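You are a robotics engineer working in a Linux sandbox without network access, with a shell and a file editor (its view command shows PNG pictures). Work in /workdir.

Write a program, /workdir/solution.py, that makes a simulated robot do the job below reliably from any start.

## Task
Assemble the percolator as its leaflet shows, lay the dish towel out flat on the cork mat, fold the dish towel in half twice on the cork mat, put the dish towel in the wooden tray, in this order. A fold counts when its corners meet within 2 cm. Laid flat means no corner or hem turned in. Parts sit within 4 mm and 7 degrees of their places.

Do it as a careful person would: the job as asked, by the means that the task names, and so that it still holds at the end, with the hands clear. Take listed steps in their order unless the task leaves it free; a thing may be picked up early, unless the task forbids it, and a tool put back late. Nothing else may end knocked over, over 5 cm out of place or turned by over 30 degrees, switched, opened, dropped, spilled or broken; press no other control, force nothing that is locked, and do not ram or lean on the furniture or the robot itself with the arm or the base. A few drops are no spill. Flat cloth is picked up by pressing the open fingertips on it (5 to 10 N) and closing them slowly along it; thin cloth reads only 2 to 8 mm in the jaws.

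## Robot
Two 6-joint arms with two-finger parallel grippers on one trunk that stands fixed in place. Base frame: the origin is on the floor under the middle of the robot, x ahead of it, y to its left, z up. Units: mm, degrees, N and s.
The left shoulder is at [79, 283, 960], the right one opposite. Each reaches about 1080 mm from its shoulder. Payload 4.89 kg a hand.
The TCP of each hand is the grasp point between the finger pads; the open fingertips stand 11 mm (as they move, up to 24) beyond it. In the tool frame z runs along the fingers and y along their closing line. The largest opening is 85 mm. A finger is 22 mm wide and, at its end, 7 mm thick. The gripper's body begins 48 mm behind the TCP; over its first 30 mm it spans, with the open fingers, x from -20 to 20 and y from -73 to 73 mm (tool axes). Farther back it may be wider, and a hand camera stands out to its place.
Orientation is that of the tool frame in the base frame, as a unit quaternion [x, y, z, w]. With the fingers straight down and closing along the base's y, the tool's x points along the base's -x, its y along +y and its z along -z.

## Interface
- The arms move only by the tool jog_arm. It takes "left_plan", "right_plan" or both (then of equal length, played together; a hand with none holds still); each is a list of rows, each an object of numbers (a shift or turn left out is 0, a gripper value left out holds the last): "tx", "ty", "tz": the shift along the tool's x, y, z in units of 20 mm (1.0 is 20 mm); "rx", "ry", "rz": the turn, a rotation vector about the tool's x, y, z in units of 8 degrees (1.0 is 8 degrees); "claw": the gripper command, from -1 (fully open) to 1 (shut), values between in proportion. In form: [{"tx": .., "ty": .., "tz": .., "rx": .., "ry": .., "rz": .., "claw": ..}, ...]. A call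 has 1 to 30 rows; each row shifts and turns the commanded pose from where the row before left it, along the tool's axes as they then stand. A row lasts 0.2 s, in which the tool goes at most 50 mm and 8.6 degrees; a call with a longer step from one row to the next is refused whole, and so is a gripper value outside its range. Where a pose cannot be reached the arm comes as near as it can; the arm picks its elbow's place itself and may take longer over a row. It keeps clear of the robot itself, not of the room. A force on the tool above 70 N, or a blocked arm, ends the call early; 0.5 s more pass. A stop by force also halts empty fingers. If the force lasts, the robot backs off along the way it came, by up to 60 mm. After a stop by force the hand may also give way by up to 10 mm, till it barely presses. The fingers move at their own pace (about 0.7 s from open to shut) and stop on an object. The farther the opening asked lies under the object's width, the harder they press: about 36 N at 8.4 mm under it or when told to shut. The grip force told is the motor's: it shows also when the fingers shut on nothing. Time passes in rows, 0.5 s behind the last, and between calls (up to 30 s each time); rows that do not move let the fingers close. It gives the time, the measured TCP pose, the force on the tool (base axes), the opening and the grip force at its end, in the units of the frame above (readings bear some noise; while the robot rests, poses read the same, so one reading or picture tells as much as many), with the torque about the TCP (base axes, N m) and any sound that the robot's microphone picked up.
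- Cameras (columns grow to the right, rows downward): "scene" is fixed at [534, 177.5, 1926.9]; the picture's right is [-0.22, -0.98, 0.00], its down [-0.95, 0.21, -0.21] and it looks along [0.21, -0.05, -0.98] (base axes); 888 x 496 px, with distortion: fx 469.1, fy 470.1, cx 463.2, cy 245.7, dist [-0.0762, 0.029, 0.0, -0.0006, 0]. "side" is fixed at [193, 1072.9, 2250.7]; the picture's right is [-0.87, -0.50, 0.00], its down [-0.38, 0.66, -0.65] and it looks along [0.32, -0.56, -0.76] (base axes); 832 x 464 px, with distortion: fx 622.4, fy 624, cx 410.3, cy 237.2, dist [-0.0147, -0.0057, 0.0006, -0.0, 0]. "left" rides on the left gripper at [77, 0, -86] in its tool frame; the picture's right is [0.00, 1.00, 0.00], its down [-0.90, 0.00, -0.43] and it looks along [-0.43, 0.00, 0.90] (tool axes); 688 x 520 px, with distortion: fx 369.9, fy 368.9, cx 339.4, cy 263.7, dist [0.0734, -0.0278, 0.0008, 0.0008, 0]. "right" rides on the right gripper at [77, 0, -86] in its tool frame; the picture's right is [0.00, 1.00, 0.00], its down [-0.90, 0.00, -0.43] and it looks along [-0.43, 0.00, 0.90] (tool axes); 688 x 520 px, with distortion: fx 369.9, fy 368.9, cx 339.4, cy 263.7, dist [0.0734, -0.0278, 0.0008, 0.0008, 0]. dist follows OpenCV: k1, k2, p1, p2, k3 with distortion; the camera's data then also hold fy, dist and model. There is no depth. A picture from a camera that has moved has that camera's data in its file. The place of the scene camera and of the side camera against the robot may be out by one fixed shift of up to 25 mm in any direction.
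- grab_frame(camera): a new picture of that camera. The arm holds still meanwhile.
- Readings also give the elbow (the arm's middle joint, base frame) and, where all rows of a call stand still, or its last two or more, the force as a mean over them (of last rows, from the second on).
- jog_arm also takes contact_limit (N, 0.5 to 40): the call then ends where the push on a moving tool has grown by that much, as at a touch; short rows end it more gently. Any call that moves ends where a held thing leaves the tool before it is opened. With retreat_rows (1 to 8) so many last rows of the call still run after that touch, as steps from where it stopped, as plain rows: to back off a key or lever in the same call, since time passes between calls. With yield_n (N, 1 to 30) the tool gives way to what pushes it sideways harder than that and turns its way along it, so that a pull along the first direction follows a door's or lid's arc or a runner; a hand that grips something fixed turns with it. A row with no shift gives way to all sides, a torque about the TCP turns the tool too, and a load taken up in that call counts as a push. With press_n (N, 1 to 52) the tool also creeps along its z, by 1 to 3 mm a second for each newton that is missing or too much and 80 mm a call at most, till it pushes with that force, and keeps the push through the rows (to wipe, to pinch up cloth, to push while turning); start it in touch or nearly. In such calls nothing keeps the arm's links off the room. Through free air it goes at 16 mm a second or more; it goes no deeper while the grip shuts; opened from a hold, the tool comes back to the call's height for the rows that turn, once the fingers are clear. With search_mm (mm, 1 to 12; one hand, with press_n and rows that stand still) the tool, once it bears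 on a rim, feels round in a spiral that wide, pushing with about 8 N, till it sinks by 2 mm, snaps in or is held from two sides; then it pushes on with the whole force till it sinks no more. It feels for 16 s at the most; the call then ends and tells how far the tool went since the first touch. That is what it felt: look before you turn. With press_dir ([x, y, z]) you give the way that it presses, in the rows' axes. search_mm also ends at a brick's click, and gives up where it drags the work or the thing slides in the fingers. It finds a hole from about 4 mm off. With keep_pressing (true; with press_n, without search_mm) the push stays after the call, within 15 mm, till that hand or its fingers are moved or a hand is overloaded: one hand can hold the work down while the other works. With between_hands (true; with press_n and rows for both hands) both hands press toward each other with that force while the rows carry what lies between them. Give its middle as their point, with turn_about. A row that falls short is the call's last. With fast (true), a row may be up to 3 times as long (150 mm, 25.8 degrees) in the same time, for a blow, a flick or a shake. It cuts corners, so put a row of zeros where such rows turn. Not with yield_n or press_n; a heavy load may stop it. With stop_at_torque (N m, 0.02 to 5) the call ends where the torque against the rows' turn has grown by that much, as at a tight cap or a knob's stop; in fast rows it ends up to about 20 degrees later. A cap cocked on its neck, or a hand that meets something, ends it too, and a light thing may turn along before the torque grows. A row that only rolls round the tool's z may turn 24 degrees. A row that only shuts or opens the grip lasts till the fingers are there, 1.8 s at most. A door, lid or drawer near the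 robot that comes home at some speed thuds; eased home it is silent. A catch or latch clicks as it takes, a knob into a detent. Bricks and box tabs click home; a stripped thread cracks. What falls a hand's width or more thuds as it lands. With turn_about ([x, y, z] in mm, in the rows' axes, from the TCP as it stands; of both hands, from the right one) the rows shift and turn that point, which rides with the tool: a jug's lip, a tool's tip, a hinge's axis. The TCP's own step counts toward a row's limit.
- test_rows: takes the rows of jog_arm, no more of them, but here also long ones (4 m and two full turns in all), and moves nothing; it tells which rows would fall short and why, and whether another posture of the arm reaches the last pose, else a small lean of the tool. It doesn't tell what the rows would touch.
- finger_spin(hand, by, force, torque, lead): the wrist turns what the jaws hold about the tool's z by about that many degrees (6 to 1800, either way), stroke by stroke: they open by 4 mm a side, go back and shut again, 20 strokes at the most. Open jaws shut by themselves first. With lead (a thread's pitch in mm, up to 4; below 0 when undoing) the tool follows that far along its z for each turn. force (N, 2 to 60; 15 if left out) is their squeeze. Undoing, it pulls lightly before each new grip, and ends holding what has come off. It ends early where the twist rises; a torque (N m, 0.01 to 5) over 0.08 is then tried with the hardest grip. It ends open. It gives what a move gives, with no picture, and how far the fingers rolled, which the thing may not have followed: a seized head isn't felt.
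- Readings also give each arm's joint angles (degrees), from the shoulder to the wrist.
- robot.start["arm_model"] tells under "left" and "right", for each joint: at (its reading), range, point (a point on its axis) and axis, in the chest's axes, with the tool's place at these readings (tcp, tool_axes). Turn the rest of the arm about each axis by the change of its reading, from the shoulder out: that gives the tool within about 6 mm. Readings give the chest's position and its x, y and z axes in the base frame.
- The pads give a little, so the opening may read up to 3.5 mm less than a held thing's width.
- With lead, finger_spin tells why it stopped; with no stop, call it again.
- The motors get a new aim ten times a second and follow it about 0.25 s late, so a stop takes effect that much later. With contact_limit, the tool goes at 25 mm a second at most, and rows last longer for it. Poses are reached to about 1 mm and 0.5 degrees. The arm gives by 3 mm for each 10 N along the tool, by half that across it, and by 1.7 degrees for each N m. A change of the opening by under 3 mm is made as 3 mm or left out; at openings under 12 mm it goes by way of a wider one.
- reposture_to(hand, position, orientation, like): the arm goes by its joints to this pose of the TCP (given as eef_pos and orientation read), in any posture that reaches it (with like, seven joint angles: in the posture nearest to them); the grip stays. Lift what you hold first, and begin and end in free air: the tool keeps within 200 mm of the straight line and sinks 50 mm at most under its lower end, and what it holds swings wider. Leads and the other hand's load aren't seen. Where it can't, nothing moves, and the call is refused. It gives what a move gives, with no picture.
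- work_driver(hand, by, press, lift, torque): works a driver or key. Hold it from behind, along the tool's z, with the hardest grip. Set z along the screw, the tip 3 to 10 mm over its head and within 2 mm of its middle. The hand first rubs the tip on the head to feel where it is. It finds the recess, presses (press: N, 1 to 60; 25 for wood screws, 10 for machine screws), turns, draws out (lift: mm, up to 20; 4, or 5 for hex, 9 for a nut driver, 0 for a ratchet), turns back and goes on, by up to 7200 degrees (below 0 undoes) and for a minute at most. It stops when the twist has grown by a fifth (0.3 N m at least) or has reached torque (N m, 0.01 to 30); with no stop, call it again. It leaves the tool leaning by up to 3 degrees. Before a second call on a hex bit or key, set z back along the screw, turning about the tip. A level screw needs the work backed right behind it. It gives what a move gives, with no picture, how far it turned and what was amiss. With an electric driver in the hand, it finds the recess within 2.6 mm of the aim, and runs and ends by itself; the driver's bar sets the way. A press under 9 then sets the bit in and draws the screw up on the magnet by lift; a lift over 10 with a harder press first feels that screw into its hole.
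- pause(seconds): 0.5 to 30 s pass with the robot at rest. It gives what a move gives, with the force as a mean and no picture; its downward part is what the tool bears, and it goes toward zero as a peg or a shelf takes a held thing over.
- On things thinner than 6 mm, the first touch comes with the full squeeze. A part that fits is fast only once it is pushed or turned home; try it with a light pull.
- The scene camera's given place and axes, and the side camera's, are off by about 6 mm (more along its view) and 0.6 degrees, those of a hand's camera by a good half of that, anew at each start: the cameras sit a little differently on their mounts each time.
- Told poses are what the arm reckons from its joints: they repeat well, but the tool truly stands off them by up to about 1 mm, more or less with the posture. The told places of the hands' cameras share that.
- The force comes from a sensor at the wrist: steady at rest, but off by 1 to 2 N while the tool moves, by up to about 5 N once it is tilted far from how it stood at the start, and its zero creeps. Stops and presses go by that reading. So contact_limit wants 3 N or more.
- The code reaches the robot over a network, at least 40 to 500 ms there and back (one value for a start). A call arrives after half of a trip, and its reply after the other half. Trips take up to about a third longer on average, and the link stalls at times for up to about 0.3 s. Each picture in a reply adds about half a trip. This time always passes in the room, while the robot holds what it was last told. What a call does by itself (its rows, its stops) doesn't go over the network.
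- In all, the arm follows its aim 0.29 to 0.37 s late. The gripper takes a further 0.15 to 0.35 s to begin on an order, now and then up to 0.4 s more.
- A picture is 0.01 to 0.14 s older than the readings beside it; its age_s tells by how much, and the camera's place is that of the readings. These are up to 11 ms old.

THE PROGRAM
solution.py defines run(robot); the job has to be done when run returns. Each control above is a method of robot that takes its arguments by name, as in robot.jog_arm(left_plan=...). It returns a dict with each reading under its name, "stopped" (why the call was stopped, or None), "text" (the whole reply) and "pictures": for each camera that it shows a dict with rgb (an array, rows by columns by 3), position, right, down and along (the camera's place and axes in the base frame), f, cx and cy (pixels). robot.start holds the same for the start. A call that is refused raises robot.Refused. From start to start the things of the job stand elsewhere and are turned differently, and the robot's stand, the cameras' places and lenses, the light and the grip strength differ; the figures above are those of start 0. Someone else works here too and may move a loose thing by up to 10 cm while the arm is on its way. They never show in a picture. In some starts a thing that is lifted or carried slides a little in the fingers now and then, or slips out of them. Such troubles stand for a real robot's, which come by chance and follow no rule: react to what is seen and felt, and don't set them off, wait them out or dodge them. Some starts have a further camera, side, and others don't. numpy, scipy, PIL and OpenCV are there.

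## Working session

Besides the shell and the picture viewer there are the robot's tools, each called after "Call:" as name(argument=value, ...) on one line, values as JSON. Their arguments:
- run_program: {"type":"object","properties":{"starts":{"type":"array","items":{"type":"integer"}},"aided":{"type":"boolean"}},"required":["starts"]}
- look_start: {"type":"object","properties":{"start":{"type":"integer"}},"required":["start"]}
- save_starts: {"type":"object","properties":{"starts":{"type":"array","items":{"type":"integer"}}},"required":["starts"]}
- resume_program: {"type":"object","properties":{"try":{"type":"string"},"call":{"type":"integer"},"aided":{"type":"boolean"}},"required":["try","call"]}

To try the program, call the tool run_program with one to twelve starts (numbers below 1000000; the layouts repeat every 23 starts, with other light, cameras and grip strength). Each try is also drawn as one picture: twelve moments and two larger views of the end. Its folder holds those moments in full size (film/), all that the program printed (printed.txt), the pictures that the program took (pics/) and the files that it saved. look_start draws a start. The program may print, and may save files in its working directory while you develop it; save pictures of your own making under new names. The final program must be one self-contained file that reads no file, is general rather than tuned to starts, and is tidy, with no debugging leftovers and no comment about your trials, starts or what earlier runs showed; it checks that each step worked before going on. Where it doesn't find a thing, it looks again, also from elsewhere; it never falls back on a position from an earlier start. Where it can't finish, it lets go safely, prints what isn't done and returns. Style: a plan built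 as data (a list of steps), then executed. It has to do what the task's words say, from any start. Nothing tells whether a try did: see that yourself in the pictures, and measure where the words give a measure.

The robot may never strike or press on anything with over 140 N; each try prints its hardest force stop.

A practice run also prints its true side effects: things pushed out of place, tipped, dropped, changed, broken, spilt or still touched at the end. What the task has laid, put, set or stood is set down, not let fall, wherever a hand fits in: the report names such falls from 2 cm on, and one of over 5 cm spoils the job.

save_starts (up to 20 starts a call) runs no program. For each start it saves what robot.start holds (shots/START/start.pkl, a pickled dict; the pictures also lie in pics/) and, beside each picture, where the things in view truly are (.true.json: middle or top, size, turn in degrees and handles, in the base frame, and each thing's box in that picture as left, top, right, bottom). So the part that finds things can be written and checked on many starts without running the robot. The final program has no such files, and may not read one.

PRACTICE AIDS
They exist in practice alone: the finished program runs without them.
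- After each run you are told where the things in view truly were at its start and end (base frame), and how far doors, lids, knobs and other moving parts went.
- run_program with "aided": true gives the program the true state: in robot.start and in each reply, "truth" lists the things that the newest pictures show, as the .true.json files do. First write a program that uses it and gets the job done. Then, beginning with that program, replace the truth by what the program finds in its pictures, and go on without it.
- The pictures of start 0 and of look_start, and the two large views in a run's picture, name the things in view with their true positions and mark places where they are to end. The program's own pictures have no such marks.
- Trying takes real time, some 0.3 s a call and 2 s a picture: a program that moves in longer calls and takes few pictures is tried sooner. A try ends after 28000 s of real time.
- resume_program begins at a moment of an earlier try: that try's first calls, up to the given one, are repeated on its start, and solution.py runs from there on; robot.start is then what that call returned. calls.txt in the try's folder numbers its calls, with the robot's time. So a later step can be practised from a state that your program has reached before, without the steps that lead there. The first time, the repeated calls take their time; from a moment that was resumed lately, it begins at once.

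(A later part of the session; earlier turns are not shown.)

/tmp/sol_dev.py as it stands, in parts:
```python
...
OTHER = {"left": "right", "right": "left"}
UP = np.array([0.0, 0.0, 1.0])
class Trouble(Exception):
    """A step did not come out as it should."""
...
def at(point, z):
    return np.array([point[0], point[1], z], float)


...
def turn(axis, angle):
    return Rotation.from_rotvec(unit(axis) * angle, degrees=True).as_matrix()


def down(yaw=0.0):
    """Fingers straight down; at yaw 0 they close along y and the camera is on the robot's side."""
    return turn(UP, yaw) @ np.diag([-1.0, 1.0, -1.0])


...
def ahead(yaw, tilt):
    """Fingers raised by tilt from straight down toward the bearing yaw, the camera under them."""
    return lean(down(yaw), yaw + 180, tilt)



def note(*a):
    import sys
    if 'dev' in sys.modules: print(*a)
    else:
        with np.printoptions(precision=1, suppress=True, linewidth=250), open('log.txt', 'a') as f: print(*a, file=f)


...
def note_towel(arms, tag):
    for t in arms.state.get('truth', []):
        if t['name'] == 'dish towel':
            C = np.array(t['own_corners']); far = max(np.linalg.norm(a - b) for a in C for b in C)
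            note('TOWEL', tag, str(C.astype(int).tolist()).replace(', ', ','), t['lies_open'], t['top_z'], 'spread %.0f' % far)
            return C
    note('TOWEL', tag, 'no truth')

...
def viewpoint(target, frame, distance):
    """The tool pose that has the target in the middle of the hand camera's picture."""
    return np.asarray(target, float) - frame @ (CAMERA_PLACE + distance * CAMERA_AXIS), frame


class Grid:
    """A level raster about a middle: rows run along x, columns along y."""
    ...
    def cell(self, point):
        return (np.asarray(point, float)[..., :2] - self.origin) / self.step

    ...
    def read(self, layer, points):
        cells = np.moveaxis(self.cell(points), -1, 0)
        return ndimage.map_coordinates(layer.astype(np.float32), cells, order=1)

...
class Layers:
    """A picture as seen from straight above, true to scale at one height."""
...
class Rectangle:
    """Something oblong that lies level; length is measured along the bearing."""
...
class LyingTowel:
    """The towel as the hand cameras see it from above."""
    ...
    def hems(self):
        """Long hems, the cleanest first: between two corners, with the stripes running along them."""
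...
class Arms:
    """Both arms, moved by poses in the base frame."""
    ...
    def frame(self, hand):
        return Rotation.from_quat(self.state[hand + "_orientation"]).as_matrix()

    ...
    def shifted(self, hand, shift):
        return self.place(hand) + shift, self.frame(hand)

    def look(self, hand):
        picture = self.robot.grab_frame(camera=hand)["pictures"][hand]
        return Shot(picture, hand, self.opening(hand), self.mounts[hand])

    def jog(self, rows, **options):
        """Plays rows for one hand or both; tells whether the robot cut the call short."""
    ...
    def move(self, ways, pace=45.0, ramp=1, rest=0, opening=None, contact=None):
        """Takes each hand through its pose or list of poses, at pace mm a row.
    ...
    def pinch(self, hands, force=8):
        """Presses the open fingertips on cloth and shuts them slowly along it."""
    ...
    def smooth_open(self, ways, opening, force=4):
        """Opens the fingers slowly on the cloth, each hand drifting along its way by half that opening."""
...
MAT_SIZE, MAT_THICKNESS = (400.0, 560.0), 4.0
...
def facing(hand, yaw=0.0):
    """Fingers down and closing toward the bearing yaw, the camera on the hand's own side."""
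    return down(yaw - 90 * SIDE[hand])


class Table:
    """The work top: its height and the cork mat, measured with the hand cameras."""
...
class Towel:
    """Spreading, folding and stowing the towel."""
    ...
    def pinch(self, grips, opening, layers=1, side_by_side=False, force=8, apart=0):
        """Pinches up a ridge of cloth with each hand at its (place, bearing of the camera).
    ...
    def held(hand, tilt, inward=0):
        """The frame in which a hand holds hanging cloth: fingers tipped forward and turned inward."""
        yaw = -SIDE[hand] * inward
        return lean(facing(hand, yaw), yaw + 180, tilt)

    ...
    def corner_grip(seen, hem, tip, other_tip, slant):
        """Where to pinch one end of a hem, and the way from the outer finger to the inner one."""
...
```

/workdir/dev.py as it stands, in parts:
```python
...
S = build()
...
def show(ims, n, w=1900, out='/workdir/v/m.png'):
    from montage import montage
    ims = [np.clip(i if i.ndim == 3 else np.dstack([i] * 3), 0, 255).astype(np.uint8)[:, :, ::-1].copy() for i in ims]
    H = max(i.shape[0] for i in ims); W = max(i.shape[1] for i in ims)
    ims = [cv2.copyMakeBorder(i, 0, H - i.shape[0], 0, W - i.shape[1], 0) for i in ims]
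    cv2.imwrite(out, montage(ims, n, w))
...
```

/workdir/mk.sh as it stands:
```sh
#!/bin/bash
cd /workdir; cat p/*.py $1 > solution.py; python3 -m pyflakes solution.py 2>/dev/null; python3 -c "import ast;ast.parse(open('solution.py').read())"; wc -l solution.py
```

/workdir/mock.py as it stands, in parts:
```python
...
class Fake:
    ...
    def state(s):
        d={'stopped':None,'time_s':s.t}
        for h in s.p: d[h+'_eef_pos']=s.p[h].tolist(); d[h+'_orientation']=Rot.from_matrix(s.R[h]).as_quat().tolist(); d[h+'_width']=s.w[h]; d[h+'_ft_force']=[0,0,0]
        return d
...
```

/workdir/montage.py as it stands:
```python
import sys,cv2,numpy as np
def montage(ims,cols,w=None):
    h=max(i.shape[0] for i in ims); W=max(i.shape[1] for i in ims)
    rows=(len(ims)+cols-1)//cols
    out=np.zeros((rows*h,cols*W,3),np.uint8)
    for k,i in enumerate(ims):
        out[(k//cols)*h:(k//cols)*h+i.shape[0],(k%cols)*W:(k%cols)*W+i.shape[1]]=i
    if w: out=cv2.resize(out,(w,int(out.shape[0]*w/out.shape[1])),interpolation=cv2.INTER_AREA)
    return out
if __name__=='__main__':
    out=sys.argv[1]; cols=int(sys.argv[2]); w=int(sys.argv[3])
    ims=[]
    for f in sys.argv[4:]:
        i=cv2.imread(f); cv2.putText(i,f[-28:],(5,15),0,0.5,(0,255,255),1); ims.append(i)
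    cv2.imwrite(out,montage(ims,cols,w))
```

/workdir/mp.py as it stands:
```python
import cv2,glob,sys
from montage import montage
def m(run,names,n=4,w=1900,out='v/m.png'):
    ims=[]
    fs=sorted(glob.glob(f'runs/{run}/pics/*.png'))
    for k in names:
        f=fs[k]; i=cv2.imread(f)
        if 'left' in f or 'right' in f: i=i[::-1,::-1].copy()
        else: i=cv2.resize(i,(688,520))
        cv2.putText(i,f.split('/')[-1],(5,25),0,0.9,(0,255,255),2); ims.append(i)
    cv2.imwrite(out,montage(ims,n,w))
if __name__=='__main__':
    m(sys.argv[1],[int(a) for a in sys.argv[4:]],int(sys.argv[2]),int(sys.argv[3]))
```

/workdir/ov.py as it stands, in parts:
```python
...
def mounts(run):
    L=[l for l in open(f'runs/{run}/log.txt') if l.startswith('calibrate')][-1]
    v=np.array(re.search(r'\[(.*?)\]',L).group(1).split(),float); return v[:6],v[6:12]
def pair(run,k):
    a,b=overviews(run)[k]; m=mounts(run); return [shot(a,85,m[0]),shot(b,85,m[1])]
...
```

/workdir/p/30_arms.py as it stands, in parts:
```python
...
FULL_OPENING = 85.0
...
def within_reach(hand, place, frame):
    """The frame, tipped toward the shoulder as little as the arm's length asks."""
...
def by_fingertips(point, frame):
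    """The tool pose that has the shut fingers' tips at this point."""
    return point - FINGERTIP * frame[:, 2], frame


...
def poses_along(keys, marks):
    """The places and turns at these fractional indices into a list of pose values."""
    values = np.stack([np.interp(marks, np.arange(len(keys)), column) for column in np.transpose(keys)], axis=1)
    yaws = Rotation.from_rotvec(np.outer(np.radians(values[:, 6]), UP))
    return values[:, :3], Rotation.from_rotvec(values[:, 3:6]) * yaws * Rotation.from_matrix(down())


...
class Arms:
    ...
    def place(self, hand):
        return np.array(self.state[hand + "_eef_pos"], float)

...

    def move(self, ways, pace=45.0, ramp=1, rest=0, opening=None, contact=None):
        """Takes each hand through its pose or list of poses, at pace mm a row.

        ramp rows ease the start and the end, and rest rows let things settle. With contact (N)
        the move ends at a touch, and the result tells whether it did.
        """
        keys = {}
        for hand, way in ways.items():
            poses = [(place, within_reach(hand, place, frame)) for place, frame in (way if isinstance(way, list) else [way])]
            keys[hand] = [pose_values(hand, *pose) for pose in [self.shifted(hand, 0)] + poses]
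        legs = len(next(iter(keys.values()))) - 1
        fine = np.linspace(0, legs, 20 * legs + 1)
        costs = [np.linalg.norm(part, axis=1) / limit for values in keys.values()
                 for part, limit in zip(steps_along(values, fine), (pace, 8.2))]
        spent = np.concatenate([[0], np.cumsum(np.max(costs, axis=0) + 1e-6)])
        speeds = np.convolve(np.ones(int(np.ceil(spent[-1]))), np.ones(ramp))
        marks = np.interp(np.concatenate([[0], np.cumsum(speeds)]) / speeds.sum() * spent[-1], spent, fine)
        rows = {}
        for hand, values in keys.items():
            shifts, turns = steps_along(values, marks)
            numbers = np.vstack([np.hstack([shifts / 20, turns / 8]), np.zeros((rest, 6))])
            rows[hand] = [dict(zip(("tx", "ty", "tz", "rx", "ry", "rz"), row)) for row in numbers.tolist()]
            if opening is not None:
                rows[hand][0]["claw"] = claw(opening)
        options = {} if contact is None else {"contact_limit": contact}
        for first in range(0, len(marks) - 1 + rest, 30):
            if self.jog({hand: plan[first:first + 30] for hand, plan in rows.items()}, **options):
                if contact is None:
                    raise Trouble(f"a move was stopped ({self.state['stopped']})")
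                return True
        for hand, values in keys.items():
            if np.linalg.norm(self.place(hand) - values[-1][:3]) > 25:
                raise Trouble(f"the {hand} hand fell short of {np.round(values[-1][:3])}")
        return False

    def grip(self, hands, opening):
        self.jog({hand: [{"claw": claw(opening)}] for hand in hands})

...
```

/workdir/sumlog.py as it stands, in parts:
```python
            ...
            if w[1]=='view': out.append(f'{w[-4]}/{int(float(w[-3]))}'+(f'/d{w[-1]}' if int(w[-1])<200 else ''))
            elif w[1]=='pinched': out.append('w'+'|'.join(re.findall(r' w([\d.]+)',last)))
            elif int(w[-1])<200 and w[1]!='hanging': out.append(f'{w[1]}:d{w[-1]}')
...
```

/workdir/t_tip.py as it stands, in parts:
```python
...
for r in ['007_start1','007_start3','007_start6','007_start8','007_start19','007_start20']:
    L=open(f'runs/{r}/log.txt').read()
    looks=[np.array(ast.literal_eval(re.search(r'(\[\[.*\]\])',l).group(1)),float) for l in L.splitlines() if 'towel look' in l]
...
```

View /workdir/v/m.png

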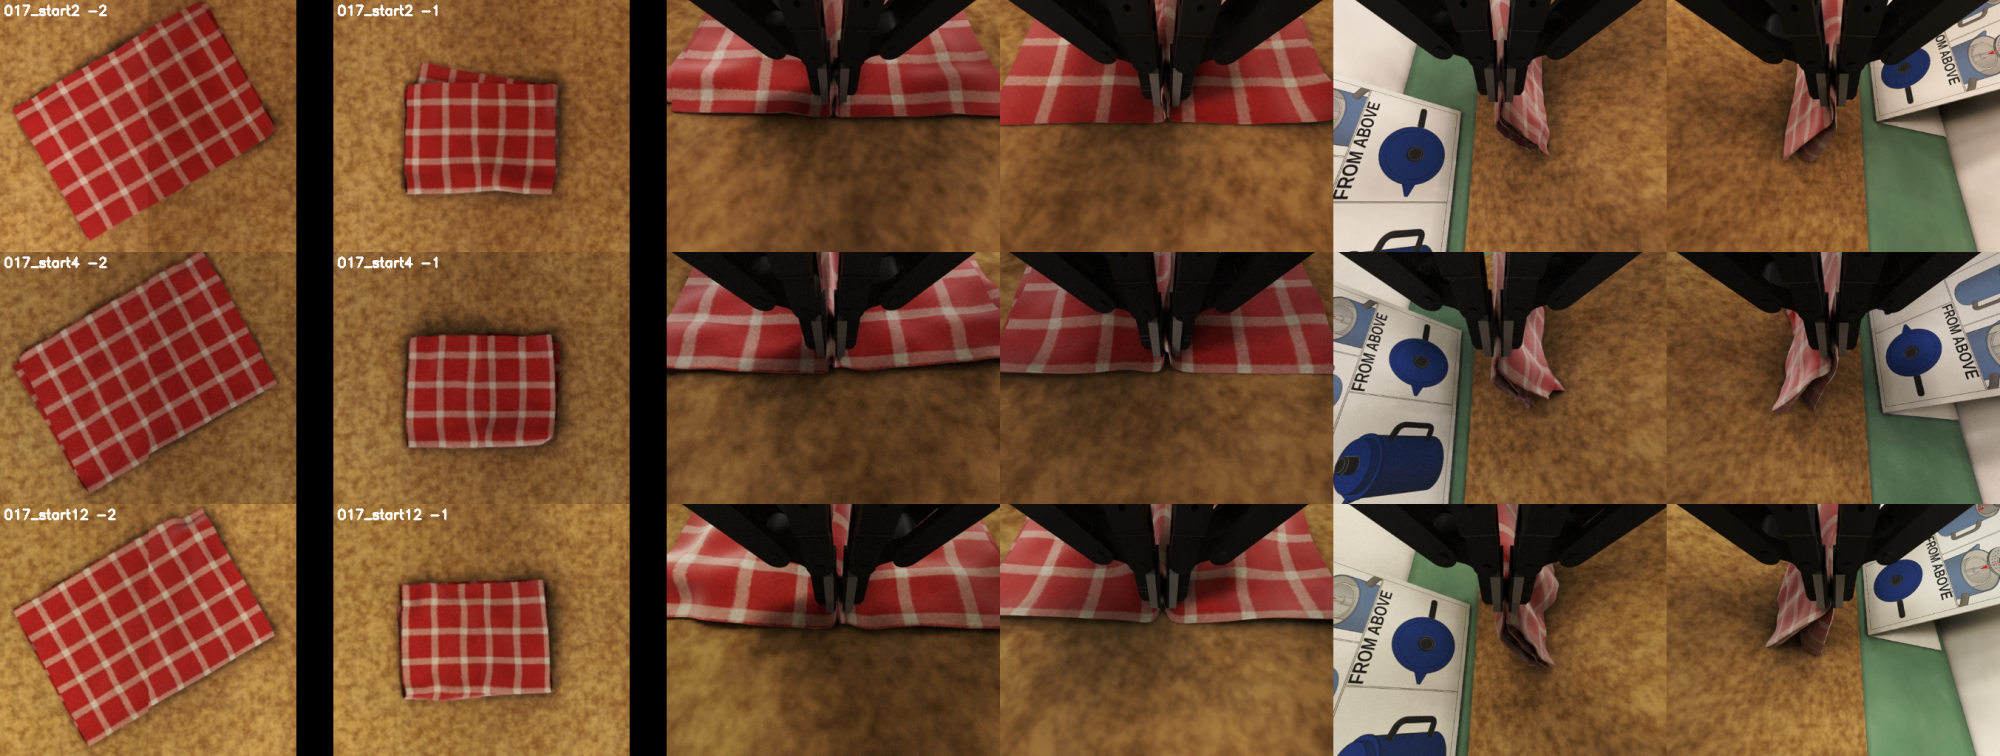

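```bash
cd /workdir && grep -n -E "STEP|TOWEL view|mat |calibrate" runs/017_start2/log.txt | cut -c1-200; sed -n '78,135p' runs/017_start2/calls.txt | cut -c1-110; cat lg.sh; grep -h -A14 "STEP stow" runs/016*/log.txt | grep -B1 pinched | cut -c1-200
```

```text
4:mat 0.93 [808.8  39.4] -0.5 740.0
9:calibrate [ -0.2   0.3  -0.1  -1.4  -3.2  -5.    0.   -0.2  -0.2  -0.8   0.9  -2.2 744. ] 1421 [0.2 0.6]
10:calibrate [ -0.2   0.3  -0.1  -1.4  -3.3  -4.8   0.   -0.2  -0.2  -0.9   0.8  -2.1 743.8] 1385 [0.2 0.6]
11:mat 0.97 [810.4  38.7] 0.0 743.8124904826557
12:STEP spread 0
14:TOWEL view [[706,59,760],[794,73,745],[962,106,745],[770,143,750]] 0.19 803.0 spread 261
47:TOWEL view [[677,266,754],[876,121,745],[658,-230,748],[885,-89,745]] 0.58 764.0 spread 496
62:TOWEL view [[645,189,750],[932,185,745],[948,-206,751],[670,-222,750]] 0.95 757.0 spread 498
77:TOWEL view [[632,196,748],[917,202,745],[927,-210,746],[637,-206,747]] 0.98 755.0 spread 502
79:STEP fold_once 0
81:TOWEL view [[632,196,748],[917,202,745],[927,-210,746],[637,-206,747]] 0.98 755.0 spread 502
94:STEP fold_again 0
96:TOWEL view [[818,185,747],[963,-67,746],[963,-77,746],[819,180,745]] 0.51 757.0 spread 299
110:STEP stow 0
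112:TOWEL view [[843,105,745],[848,101,751],[880,81,746],[850,101,749]] 0.27 767.0 spread 44
78 163.3 s jog_arm
79 164.9 s jog_arm
80 166.2 s jog_arm
81 180.5 s jog_arm
82 185.6 s jog_arm
83 188.8 s jog_arm
84 190.2 s jog_arm
85 191.5 s jog_arm
86 196.4 s jog_arm
87 196.5 s grab_frame
88 196.7 s grab_frame
89 199.3 s jog_arm
90 200.8 s jog_arm
91 202.0 s jog_arm
92 211.7 s jog_arm
93 211.8 s grab_frame
94 211.9 s grab_frame
95 216.0 s jog_arm
96 216.1 s grab_frame
97 216.3 s grab_frame
98 218.9 s jog_arm
99 220.2 s jog_arm
100 221.5 s jog_arm
101 223.9 s jog_arm
102 223.9 s grab_frame
103 224.1 s grab_frame
104 227.1 s jog_arm
105 230.6 s jog_arm
106 230.6 s grab_frame
107 233.7 s jog_arm
108 235.2 s jog_arm
109 236.3 s jog_arm
110 241.0 s jog_arm
111 241.1 s grab_frame
112 247.8 s jog_arm
113 247.9 s grab_frame
114 251.2 s jog_arm
115 252.5 s jog_arm
116 253.8 s jog_arm
117 256.0 s jog_arm
118 256.1 s grab_frame
#!/bin/bash
sed -E 's/stopped in.*as muc[h a-z;]*/STOP /; s/ F\[[-0-9, ]*\]//g; s/, /,/g' runs/$1/log.txt | grep -v " pic " | cut -c1-${2:-150}
 . pinch r1544 t387  l[612,445,1044] w85.3 r[781,79,772] w6.8
TOWEL pinched [[851,-73,747],[845,-88,755],[837,-103,745],[853,-63,749]] 0.25 774.0 spread 43
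--
 . pinch r1201 t298  l[610,445,1046] w85.1 r[776,89,772] w2.3
TOWEL pinched [[830,-93,745],[846,-74,745],[882,-41,751],[786,29,745]] 0.29 786.0 spread 130
```

```bash
cd /workdir && mkdir -p x && cat > x/base.py <<'E'


def corners(arms):
    for t in arms.state.get('truth', []):
        if t['name'] == 'dish towel': return np.array(t['own_corners'])

def setup(robot, mat=(810.4, 38.7), left=(-.2, .3, -.1, -1.4, -3.3, -4.8), right=(0, -.2, -.2, -.9, .8, -2.1)):
    arms = Arms(robot); table = Table(arms); towel = Towel(arms, table)
    arms.mounts['left'][:] = left; arms.mounts['right'][:] = right
    table.mat = Rectangle(np.array(mat), 0, *MAT_SIZE); table.mat_z = 743.8
    return arms, table, towel

def rub(arms, shifts, force, pace=8.0, spin=0):
    n = int(np.ceil(max(np.linalg.norm(s) for s in shifts.values()) / pace))
    rows = {h: [{"tx": 0.0}] * 3 + [dict(zip(("tx", "ty", "tz"), (np.asarray(s, float) @ arms.frame(h) / n / 20).tolist()))] * n + [{"tx": 0.0}] for h, s in shifts.items()}
    arms.jog(rows, press_n=force)

def run(robot):
    import traceback
    try: experiment(robot)
    except Exception: note('EXC', traceback.format_exc())
E
cat > x/e1.py <<'E'

def experiment(robot):
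    try: note(open('/workdir/mk.sh').read()[:10])
    except Exception as e: note('no file', e)
    arms, table, towel = setup(robot)
    z = table.mat_z
    arms.move({'left': (np.array([640., 400, 1050]), facing('left'))})
    c = np.array([783., 0])
    fr = down(0)
    def touch(p, w, fr=fr):
        arms.move({'right': [(at(p, z + 120), fr), (at(p, z + 45), fr)]}, opening=w)
        arms.move({'right': (at(p, z + 27), fr)}, pace=15)
    touch(c + (-10, 0), 80); note_towel(arms, 'touch')
    rub(arms, {'right': (-70, 0, 0)}, 8); note_towel(arms, 'dragged 8N')
    rub(arms, {'right': (0, -50, 0)}, 3); note_towel(arms, 'dragged 3N')
    rub(arms, {'right': (60, 50, 0)}, 15); note_towel(arms, 'dragged 15N')
    arms.move({'right': arms.shifted('right', 80 * UP)}); note_towel(arms, 'lifted'); arms.look('right')
    for w, f in ((80, 10), (65, 20)):
        touch(c + (25, 45), w); arms.pinch(['right'], f); note_towel(arms, f'pinch {w} {f}'); arms.look('right')
        arms.move({'right': arms.shifted('right', 30 * UP)}); note_towel(arms, 'up'); arms.look('right')
        arms.move({'right': arms.shifted('right', -28 * UP)})
        arms.smooth_open({'right': np.zeros(3)}, w, 4); note_towel(arms, 'opened')
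        arms.move({'right': arms.shifted('right', 80 * UP)}); arms.look('right')
E
cat x/base.py x/e1.py > /tmp/r.py; ./mk.sh /tmp/r.py
```

```text
1136 solution.py
```

Call:
resume_program(try="017_start2", call=103, aided=true)

```text
start 2: the program ran to its end; ended at 242 s after 7 calls; force stops 0; side effects: none; picture: runs/018_start2/film.png
truly, at the start (base frame, mm): coffee pot middle [930.0, 392.0, 797.0], turned 65.0 degrees; pump stem middle [697.0, 555.0, 804.0], turned 10.0 degrees; coffee basket middle [672.0, 450.0, 758.0], turned 102.0 degrees; spreader plate middle [793.0, 398.0, 746.0], turned -170.0 degrees; coffee pot lid middle [833.0, 560.0, 759.0], turned -136.0 degrees; dish towel middle [831.0, 94.0, 765.0], its own corners [[706.0, 59.0, 760.0], [794.0, 73.0, 745.0], [962.0, 106.0, 745.0], [770.0, 143.0, 750.0]], 19% lying open; cork mat top [810.0, 40.0, 744.0], turned -90.0 degrees; wooden tray top [790.0, -383.0, 746.0], turned -90.0 degrees
truly, at the end (base frame, mm): coffee pot middle [930.0, 392.0, 797.0], turned 65.0 degrees; pump stem middle [697.0, 555.0, 804.0], turned 10.0 degrees; coffee basket middle [672.0, 450.0, 758.0], turned 102.0 degrees; spreader plate middle [793.0, 398.0, 746.0], turned -170.0 degrees; coffee pot lid middle [833.0, 560.0, 759.0], turned -136.0 degrees; dish towel middle [776.0, 1.0, 751.0], its own corners [[835.0, 90.0, 745.0], [839.0, 86.0, 751.0], [873.0, 68.0, 747.0], [842.0, 87.0, 749.0]], 23% lying open; cork mat top [810.0, 40.0, 744.0], turned -90.0 degrees; wooden tray top [790.0, -383.0, 746.0], turned -90.0 degrees; wooden tray middle [790.0, -383.0, 757.0], turned -90.0 degrees; percolator leaflet middle [1135.0, 203.0, 873.0], turned -89.0 degrees
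```

```bash
cd /workdir && cut -c1-190 runs/018_start2/log.txt
```

```text
#!/bin/bas
 . experiment r735 t226  l[640,401,1050] w84.8 r[776,-128,1090] w85.2
 . touch r739 t230  l[640,400,1050] w84.8 r[773,0,788] w80.3
 . touch r740 t231  l[640,400,1050] w84.8 r[773,0,771] w80.3
TOWEL touch [[843,105,745],[848,101,751],[880,81,746],[850,101,749]] 0.27 767.0 spread 44
 . rub r757 t234  l[640,400,1050] w84.8 r[704,0,760] w81.2
TOWEL dragged 8N [[778,106,745],[781,101,751],[815,83,746],[785,102,750]] 0.27 766.0 spread 44
 . rub r775 t237  l[640,400,1050] w84.8 r[703,-49,760] w80.9
TOWEL dragged 3N [[776,57,745],[779,52,751],[813,34,746],[782,53,750]] 0.27 766.0 spread 44
 . rub r799 t241  l[640,400,1050] w84.8 r[763,0,753] w84.4
TOWEL dragged 15N [[835,90,745],[838,85,751],[872,68,747],[842,86,750]] 0.23 781.0 spread 43
 . experiment r803 t242 stopped in row 2 (right hand): the held thing left the tool; the comma l[640,400,1050] w84.8 r[763,0,827] w78.8
EXC Traceback (most recent call last):
  File "solution.py", line 1112, in run
    try: experiment(robot)
         ~~~~~~~~~~^^^^^^^
  File "solution.py", line 1130, in experiment
    arms.move({'right': arms.shifted('right', 80 * UP)}); note_towel(arms, 'lifted'); arms.look('right')
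    ~~~~~~~~~^^^^^^^^^^^^^^^^^^^^^^^^^^^^^^^^^^^^^^^^^^^
  File "solution.py", line 629, in move
    raise Trouble(f"a move was stopped ({self.state['stopped']})")
<run_path>.Trouble: a move was stopped (stopped in row 2 (right hand): the held thing left the tool; the commanded pose is now the measured one)
```

```bash
cd /workdir && python3 - <<'E'
import re
s=open('p/30_arms.py').read()
old=s[s.index("        options = {} if contact is None"):s.index("        for hand, values in keys.items():\n            if np.linalg.norm(self.place(hand) - values")]
new='''        options = {} if contact is None else {"contact_limit": contact}
        for first in range(0, len(marks) - 1 + rest, 30):
            if self.jog({hand: plan[first:first + 30] for hand, plan in rows.items()}, **options):
                if contact is not None:
                    return True
                if "left the tool" not in self.state["stopped"] or tries == 1:
                    raise Trouble(f"a move was stopped ({self.state['stopped']})")
                places = {hand: poses_along(values, fine)[0] for hand, values in keys.items()}
                off = sum(np.linalg.norm(places[hand] - self.place(hand), axis=1) for hand in keys)
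                leg = min(int(fine[np.argmin(off)]), legs - 1)
                return self.move({hand: way[leg:] for hand, way in ways.items()}, pace, ramp, rest, opening, tries=tries - 1)
'''
s=s.replace(old,new)
s=s.replace("opening=None, contact=None):","opening=None, contact=None, tries=4):")
s=s.replace('''        keys = {}
        for hand, way in ways.items():
            poses = [(place, within_reach(hand, place, frame)) for place, frame in (way if isinstance(way, list) else [way])]
''','''        ways = {hand: way if isinstance(way, list) else [way] for hand, way in ways.items()}
        keys = {}
        for hand, way in ways.items():
            poses = [(place, within_reach(hand, place, frame)) for place, frame in way]
''')
open('p/30_arms.py','w').write(s)
s=open('x/base.py').read()
s=s[:s.index('def rub')]+'''def rub(arms, shifts, force, pace=10.0, spin=0):
    n = int(np.ceil(max([abs(spin) / 6] + [np.linalg.norm(s) / pace for s in shifts.values()])))
    rows = {}
    for h, s in shifts.items():
        rows[h] = [{"tx": 0.0}] * 2
        for k in range(n):
            fr = turn(UP, spin * k / n) @ arms.frame(h)
            rows[h].append({**dict(zip(("tx", "ty", "tz"), (np.asarray(s, float) @ fr / n / 20).tolist())), "rz": -spin / n / 8})
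        rows[h].append({"tx": 0.0})
    arms.jog(rows, press_n=force)

'''+s[s.index('def run'):]
open('x/base.py','w').write(s)
E
cat > x/e2.py <<'E'

def experiment(robot):
    arms, table, towel = setup(robot)
    z = table.mat_z
    arms.move({'left': (np.array([640., 400, 1050]), facing('left'))})
    def touch(p, w, fr):
        arms.move({'right': [(at(p, z + 120), fr), (at(p, z + 45), fr)]}, opening=w)
        arms.move({'right': (at(p, z + 20), fr)}, pace=15)
    c = np.array([778., 0])
    touch(c, 85, down(0)); note_towel(arms, 'touch')
    rub(arms, {'right': (-30, -60, 0)}, 3, spin=90); note_towel(arms, 'turned')
    arms.move({'right': arms.shifted('right', 80 * UP)})
    arms.move({'right': viewpoint(at((750, -60), z), ahead(0, 18), 300)}, rest=2); arms.look('right')
    C = corners(arms); edge = np.median(C[:, 0])
    touch((edge + 45, -60), 85, down(0))
    rub(arms, {'right': (552 - edge, 0, 0)}, 3); note_towel(arms, 'dragged')
    arms.move({'right': arms.shifted('right', 80 * UP)})
    arms.move({'left': viewpoint(at((570, -40), z), ahead(-75, 45), 250), 'right': (np.array([480., -60, 850]), towel.held('right', 60))}, rest=2, opening=60); arms.look('left'); note_towel(arms, 'over')
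    fr = towel.held('right', 90)
    arms.move({'right': (np.array([500., -45, 735]), fr)}); arms.look('right'); note(arms.state['right_joint angles'], arms.state['right_elbow'])
    arms.move({'right': (np.array([552., -45, 735]), fr)}, pace=20); arms.look('left')
    arms.grip(['right'], 0); note_towel(arms, 'gripped'); arms.look('left')
    arms.move({'right': [(np.array([600., -45, 850]), towel.held('right', 60)), (np.array([720., -45, 1000]), towel.held('right', 20))]}, pace=25, ramp=3, rest=3); note_towel(arms, 'hung')
    arms.move({'left': viewpoint(at((720, -45), 880), ahead(-50, 55), 330)}, rest=2); arms.look('left')
    floor = 746; y = -383 + 15
    def P(x, h, tilt): return by_fingertips(np.array([x, y, floor + h]), towel.held('right', tilt))
    arms.move({'right': P(895, 240, 15)}, pace=25, ramp=4, rest=3); note_towel(arms, 'over tray')
    arms.move({'right': [P(895, 200, 15), P(870, 170, 20), P(735, 35, 40), P(705, 12, 45)]}, pace=25, ramp=2); note_towel(arms, 'laid')
    arms.move({'left': viewpoint(at((790, -383), 750), ahead(-65, 40), 420)}, rest=2); arms.look('left')
    arms.move({'right': arms.shifted('right', 3 * UP)}, opening=22, rest=3)
    fr = arms.frame('right')
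    arms.move({'right': [arms.shifted('right', -35 * fr[:, 2]), arms.shifted('right', -35 * fr[:, 2] + 100 * UP)]}, pace=20)
    arms.move({"right": viewpoint(at((800, -383), floor), ahead(0, 18), 330)}, rest=2, opening=FULL_OPENING); arms.look('right'); note_towel(arms, 'stowed')
E
cat x/base.py x/e2.py > /tmp/r.py; ./mk.sh /tmp/r.py
```

```text
1158 solution.py
```

Call:
resume_program(try="017_start2", call=103, aided=true)

```text
start 2: the program ran to its end; ended at 281 s after 30 calls; force stops 0; side effects: none; picture: runs/019_start2/film.png
truly, at the start (base frame, mm): coffee pot middle [930.0, 392.0, 797.0], turned 65.0 degrees; pump stem middle [697.0, 555.0, 804.0], turned 10.0 degrees; coffee basket middle [672.0, 450.0, 758.0], turned 102.0 degrees; spreader plate middle [793.0, 398.0, 746.0], turned -170.0 degrees; coffee pot lid middle [833.0, 560.0, 759.0], turned -136.0 degrees; dish towel middle [831.0, 94.0, 765.0], its own corners [[706.0, 59.0, 760.0], [794.0, 73.0, 745.0], [962.0, 106.0, 745.0], [770.0, 143.0, 750.0]], 19% lying open; cork mat top [810.0, 40.0, 744.0], turned -90.0 degrees; wooden tray top [790.0, -383.0, 746.0], turned -90.0 degrees
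truly, at the end (base frame, mm): coffee pot middle [930.0, 392.0, 797.0], turned 65.0 degrees; pump stem middle [697.0, 555.0, 804.0], turned 10.0 degrees; coffee basket middle [672.0, 450.0, 758.0], turned 102.0 degrees; spreader plate middle [793.0, 398.0, 746.0], turned -170.0 degrees; coffee pot lid middle [833.0, 560.0, 759.0], turned -136.0 degrees; dish towel middle [804.0, -320.0, 763.0], its own corners [[837.0, -393.0, 767.0], [697.0, -281.0, 747.0], [770.0, -179.0, 746.0], [813.0, -169.0, 745.0]], 31% lying open; cork mat top [810.0, 40.0, 744.0], turned -90.0 degrees; wooden tray top [768.0, -383.0, 746.0], turned -90.0 degrees; wooden tray middle [768.0, -383.0, 757.0], turned -90.0 degrees
```

```bash
cd /workdir && cut -c1-130 runs/019_start2/log.txt | grep -v "^ \. touch"; python3 mp.py 019_start2 4 1900 -8 -7 -6 -5 -4 -3 -2 -1
```

```text
 . experiment r4 t226  l[640,400,1050] w84.8 r[776,-128,1090] w85.2
TOWEL touch [[843,105,745],[848,101,751],[880,81,746],[850,101,749]] 0.27 767.0 spread 44
 . rub r44 t235  l[640,400,1050] w84.8 r[748,-61,758] w85.2
TOWEL turned [[668,46,745],[678,37,751],[704,70,747],[675,50,752]] 0.28 766.0 spread 43
 . experiment r53 t236  l[640,400,1050] w84.8 r[747,-60,838] w85.2
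 . experiment r63 t240  l[640,400,1050] w84.8 r[643,-60,904] w85.2
 . rub r96 t247  l[640,400,1050] w84.8 r[597,-60,757] w85.2
TOWEL dragged [[583,47,738],[575,40,741],[616,71,747],[587,51,746]] 0.28 761.0 spread 52
 . experiment r102 t248  l[640,400,1050] w84.8 r[596,-60,837] w85.2
 . experiment r110 t252  l[540,75,822] w60.1 r[480,-61,850] w60.5
TOWEL over [[583,47,738],[576,40,739],[616,71,747],[587,51,744]] 0.27 762.0 spread 51
 . experiment r116 t253  l[540,75,822] w60.1 r[500,-45,734] w60.5
[43.7, 81.1, 0.0, 101.5, 272.6, 133.5, -90.0] [358.9, -124.9, 1025.9]
 . experiment r122 t255  l[540,75,822] w60.1 r[552,-45,735] w60.5
 . grip r136 t257  l[540,75,822] w60.1 r[552,-45,735] w2.3
TOWEL gripped [[579,40,719],[563,17,719],[594,69,743],[570,43,730]] 0.25 763.0 spread 65
 . experiment r180 t261  l[540,75,822] w60.1 r[720,-46,1000] w2.3
TOWEL hung [[733,-33,815],[753,11,946],[591,-25,744],[618,11,745]] 0.2 993.0 spread 261
 . experiment r193 t263  l[585,117,948] w60.1 r[720,-46,1000] w2.3
 . experiment r227 t268  l[585,117,948] w60.1 r[890,-368,1008] w2.3
TOWEL over tray [[903,-387,832],[929,-316,951],[813,-174,746],[856,-168,745]] 0.23 1000.0 spread 275
 . experiment r258 t272  l[584,117,948] w60.1 r[689,-367,780] w2.3
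TOWEL laid [[849,-394,771],[707,-302,747],[789,-178,746],[831,-169,745]] 0.3 803.0 spread 227
 . experiment r276 t274  l[676,-140,908] w60.1 r[689,-367,780] w2.3
 . experiment r289 t276  l[676,-140,908] w60.1 r[689,-367,786] w20.0
 . experiment r298 t278  l[676,-140,908] w60.1 r[663,-368,902] w22.4
 . experiment r303 t281  l[676,-140,908] w60.1 r[673,-383,927] w85.2
TOWEL stowed [[837,-393,767],[697,-281,747],[770,-179,746],[813,-169,745]] 0.31 802.0 spread 226
```

View /workdir/v/m.png

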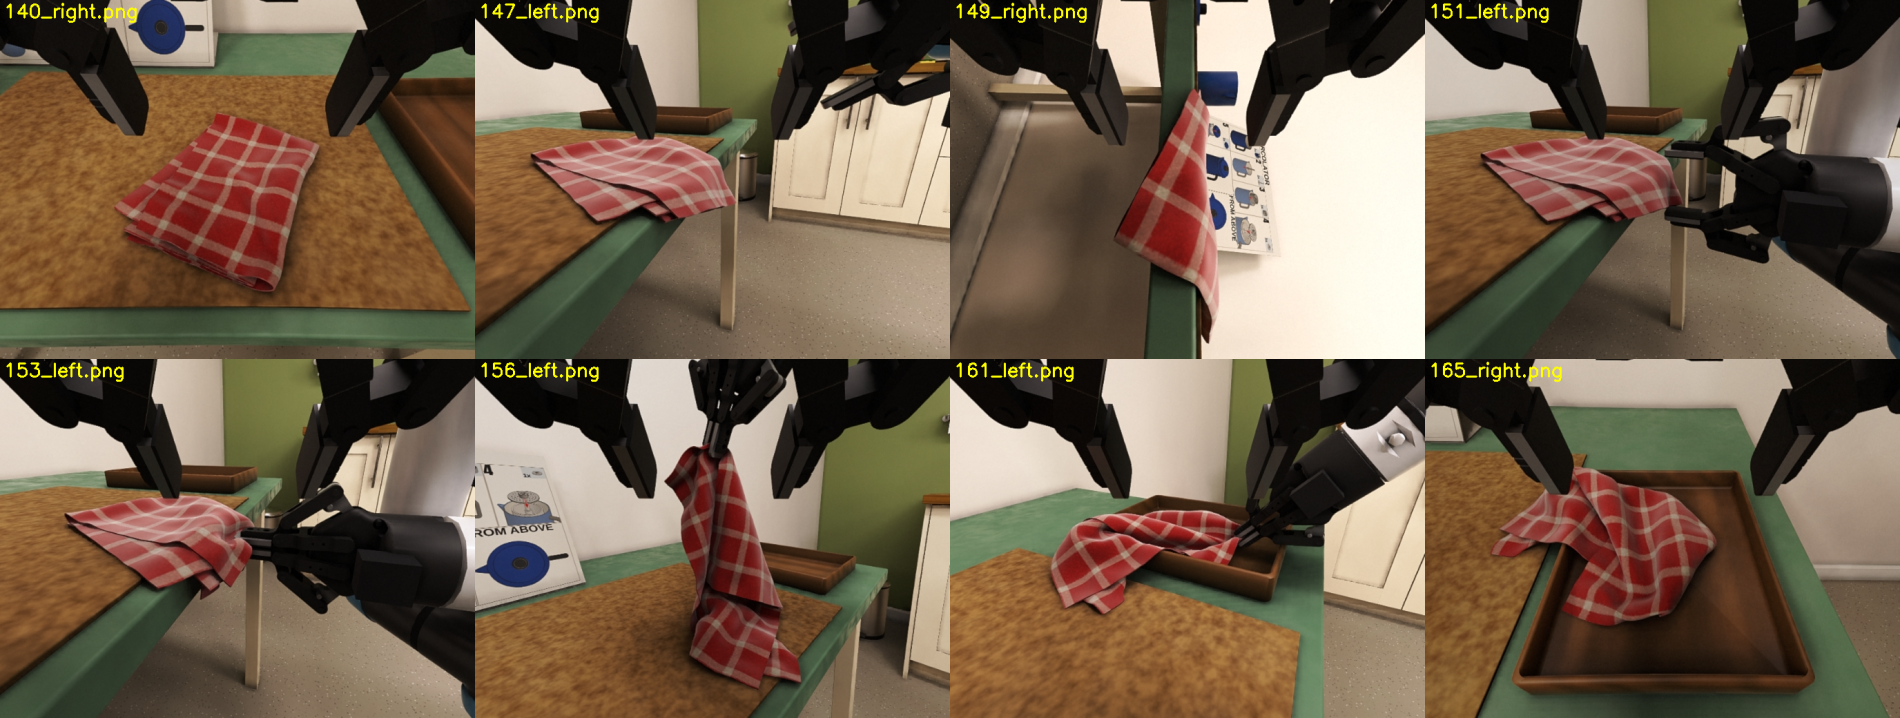

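```bash
cd /workdir && python3 - <<'E'
from ov import *
import re
ims=[]
for s in (5,7,10,11,13,14):
    r=f'017_start{s}'; L=open(f'runs/{r}/log.txt').read().split('\n'); k=-1; n=0
    for i,l in enumerate(L):
        if l.startswith('  seen'): k+=1
        if l.startswith('TOWEL pinched') and 'w0.0' in L[i-1] and n<2:
            n+=1
            try: sh=pair(r,k)
            except Exception: continue
            seen=S.LyingTowel(sh,(sh[0].tool_place+sh[1].tool_place)[:2]/2+[20,0],746)
            hl=[x for x in L[:i] if x.startswith('  hem ')][-1]; slant=int(hl.split()[-2])
            P=np.array([[float(v) for v in m.split(',')] for m in re.findall(r'array\(\[(.*?)\]\)',hl)])
            hem=min(seen.hems(),key=lambda h:min(np.linalg.norm(h.tips[0].place-P[0])+np.linalg.norm(h.tips[1].place-P[1]),np.linalg.norm(h.tips[0].place-P[1])+np.linalg.norm(h.tips[1].place-P[0])))
            tips=dict(zip(S.SIDE,sorted(hem.tips,key=lambda t:-t.place[1])))
            hand='left' if re.findall(r' w([\d.]+)',L[i-1])[0]=='0.0' else 'right'
            c,w=S.Towel.corner_grip(seen,hem,tips[hand],tips[S.OTHER[hand]],slant)
            g=S.Grid(c,70,70,.5); A=S.Layers(sh[0 if hand=='left' else 1],g,746).colours.copy(); nrm=np.array([-w[1],w[0]])
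            for sg in (1,-1):
                box=[c+sg*w*a+nrm*b for a,b in ((18,-11),(18,11),(25,11),(25,-11))]
                cv2.polylines(A,[g.cell(np.array(box))[:,::-1].astype(np.int32)],True,(0,255,255),1)
            A=A[::-1,::-1].copy(); cv2.putText(A,f'{s} {hand} {slant} {c.round()}',(3,15),0,.45,(255,255,255),1); ims.append(A)
            print(s,hand,c.round(),L[i-2][-60:],'|',L[i-1][-60:])
show(ims,6,1700)
E
```

```text
5 right [ 659. -232.] . pinch r354 t118  l[844,45,770] w35.7 r[659,-231,770] w36.0 |  . pinch r378 t124  l[845,45,770] w2.4 r[659,-230,770] w0.0
5 right [ 664. -224.] . pinch r403 t139  l[849,44,770] w36.4 r[665,-224,771] w36.0 |  . pinch r419 t144  l[850,43,769] w2.4 r[665,-225,770] w0.0
7 left [666. 229.] . pinch r691 t203  l[666,229,770] w36.3 r[841,-40,770] w35.6 |  . pinch r714 t209  l[666,229,770] w0.0 r[842,-39,770] w2.5
7 left [665. 212.] . pinch r746 t225  l[666,210,771] w36.3 r[847,-41,770] w36.3 |  . pinch r781 t234  l[667,210,771] w0.0 r[847,-40,770] w3.1
10 left [652. 175.] . pinch r365 t112  l[651,173,771] w35.6 r[856,-89,771] w36.5 |  . pinch r405 t122  l[652,173,770] w0.0 r[856,-88,770] w3.2
10 left [662. 166.] . pinch r433 t137  l[661,165,771] w36.5 r[860,-91,771] w36.5 |  . pinch r470 t145  l[662,166,770] w0.0 r[860,-90,770] w3.2
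11 right [ 657. -241.] . pinch r333 t104  l[830,64,770] w36.5 r[656,-240,771] w36.5 |  . pinch r380 t118  l[831,64,769] w2.9 r[657,-240,771] w0.0
11 left [674. 120.]  pinch r478 t155  l[673,119,770] w35.8 r[691,-238,770] w35.8 |  . pinch r509 t164  l[673,119,769] w0.0 r[692,-238,770] w2.9
13 left [670. 140.]  pinch r479 t143  l[668,140,770] w36.0 r[674,-212,771] w36.3 |  . pinch r511 t152  l[669,138,769] w0.0 r[674,-211,770] w2.8
14 left [909.  56.] . pinch r668 t206  l[906,56,771] w36.8 r[904,-258,770] w36.0 |  . pinch r703 t215  l[907,57,771] w0.0 r[905,-258,769] w3.2
14 left [914.  63.] . pinch r726 t226  l[914,62,770] w36.5 r[908,-256,770] w36.5 |  . pinch r762 t236  l[915,62,771] w0.0 r[909,-256,769] w4.0
```

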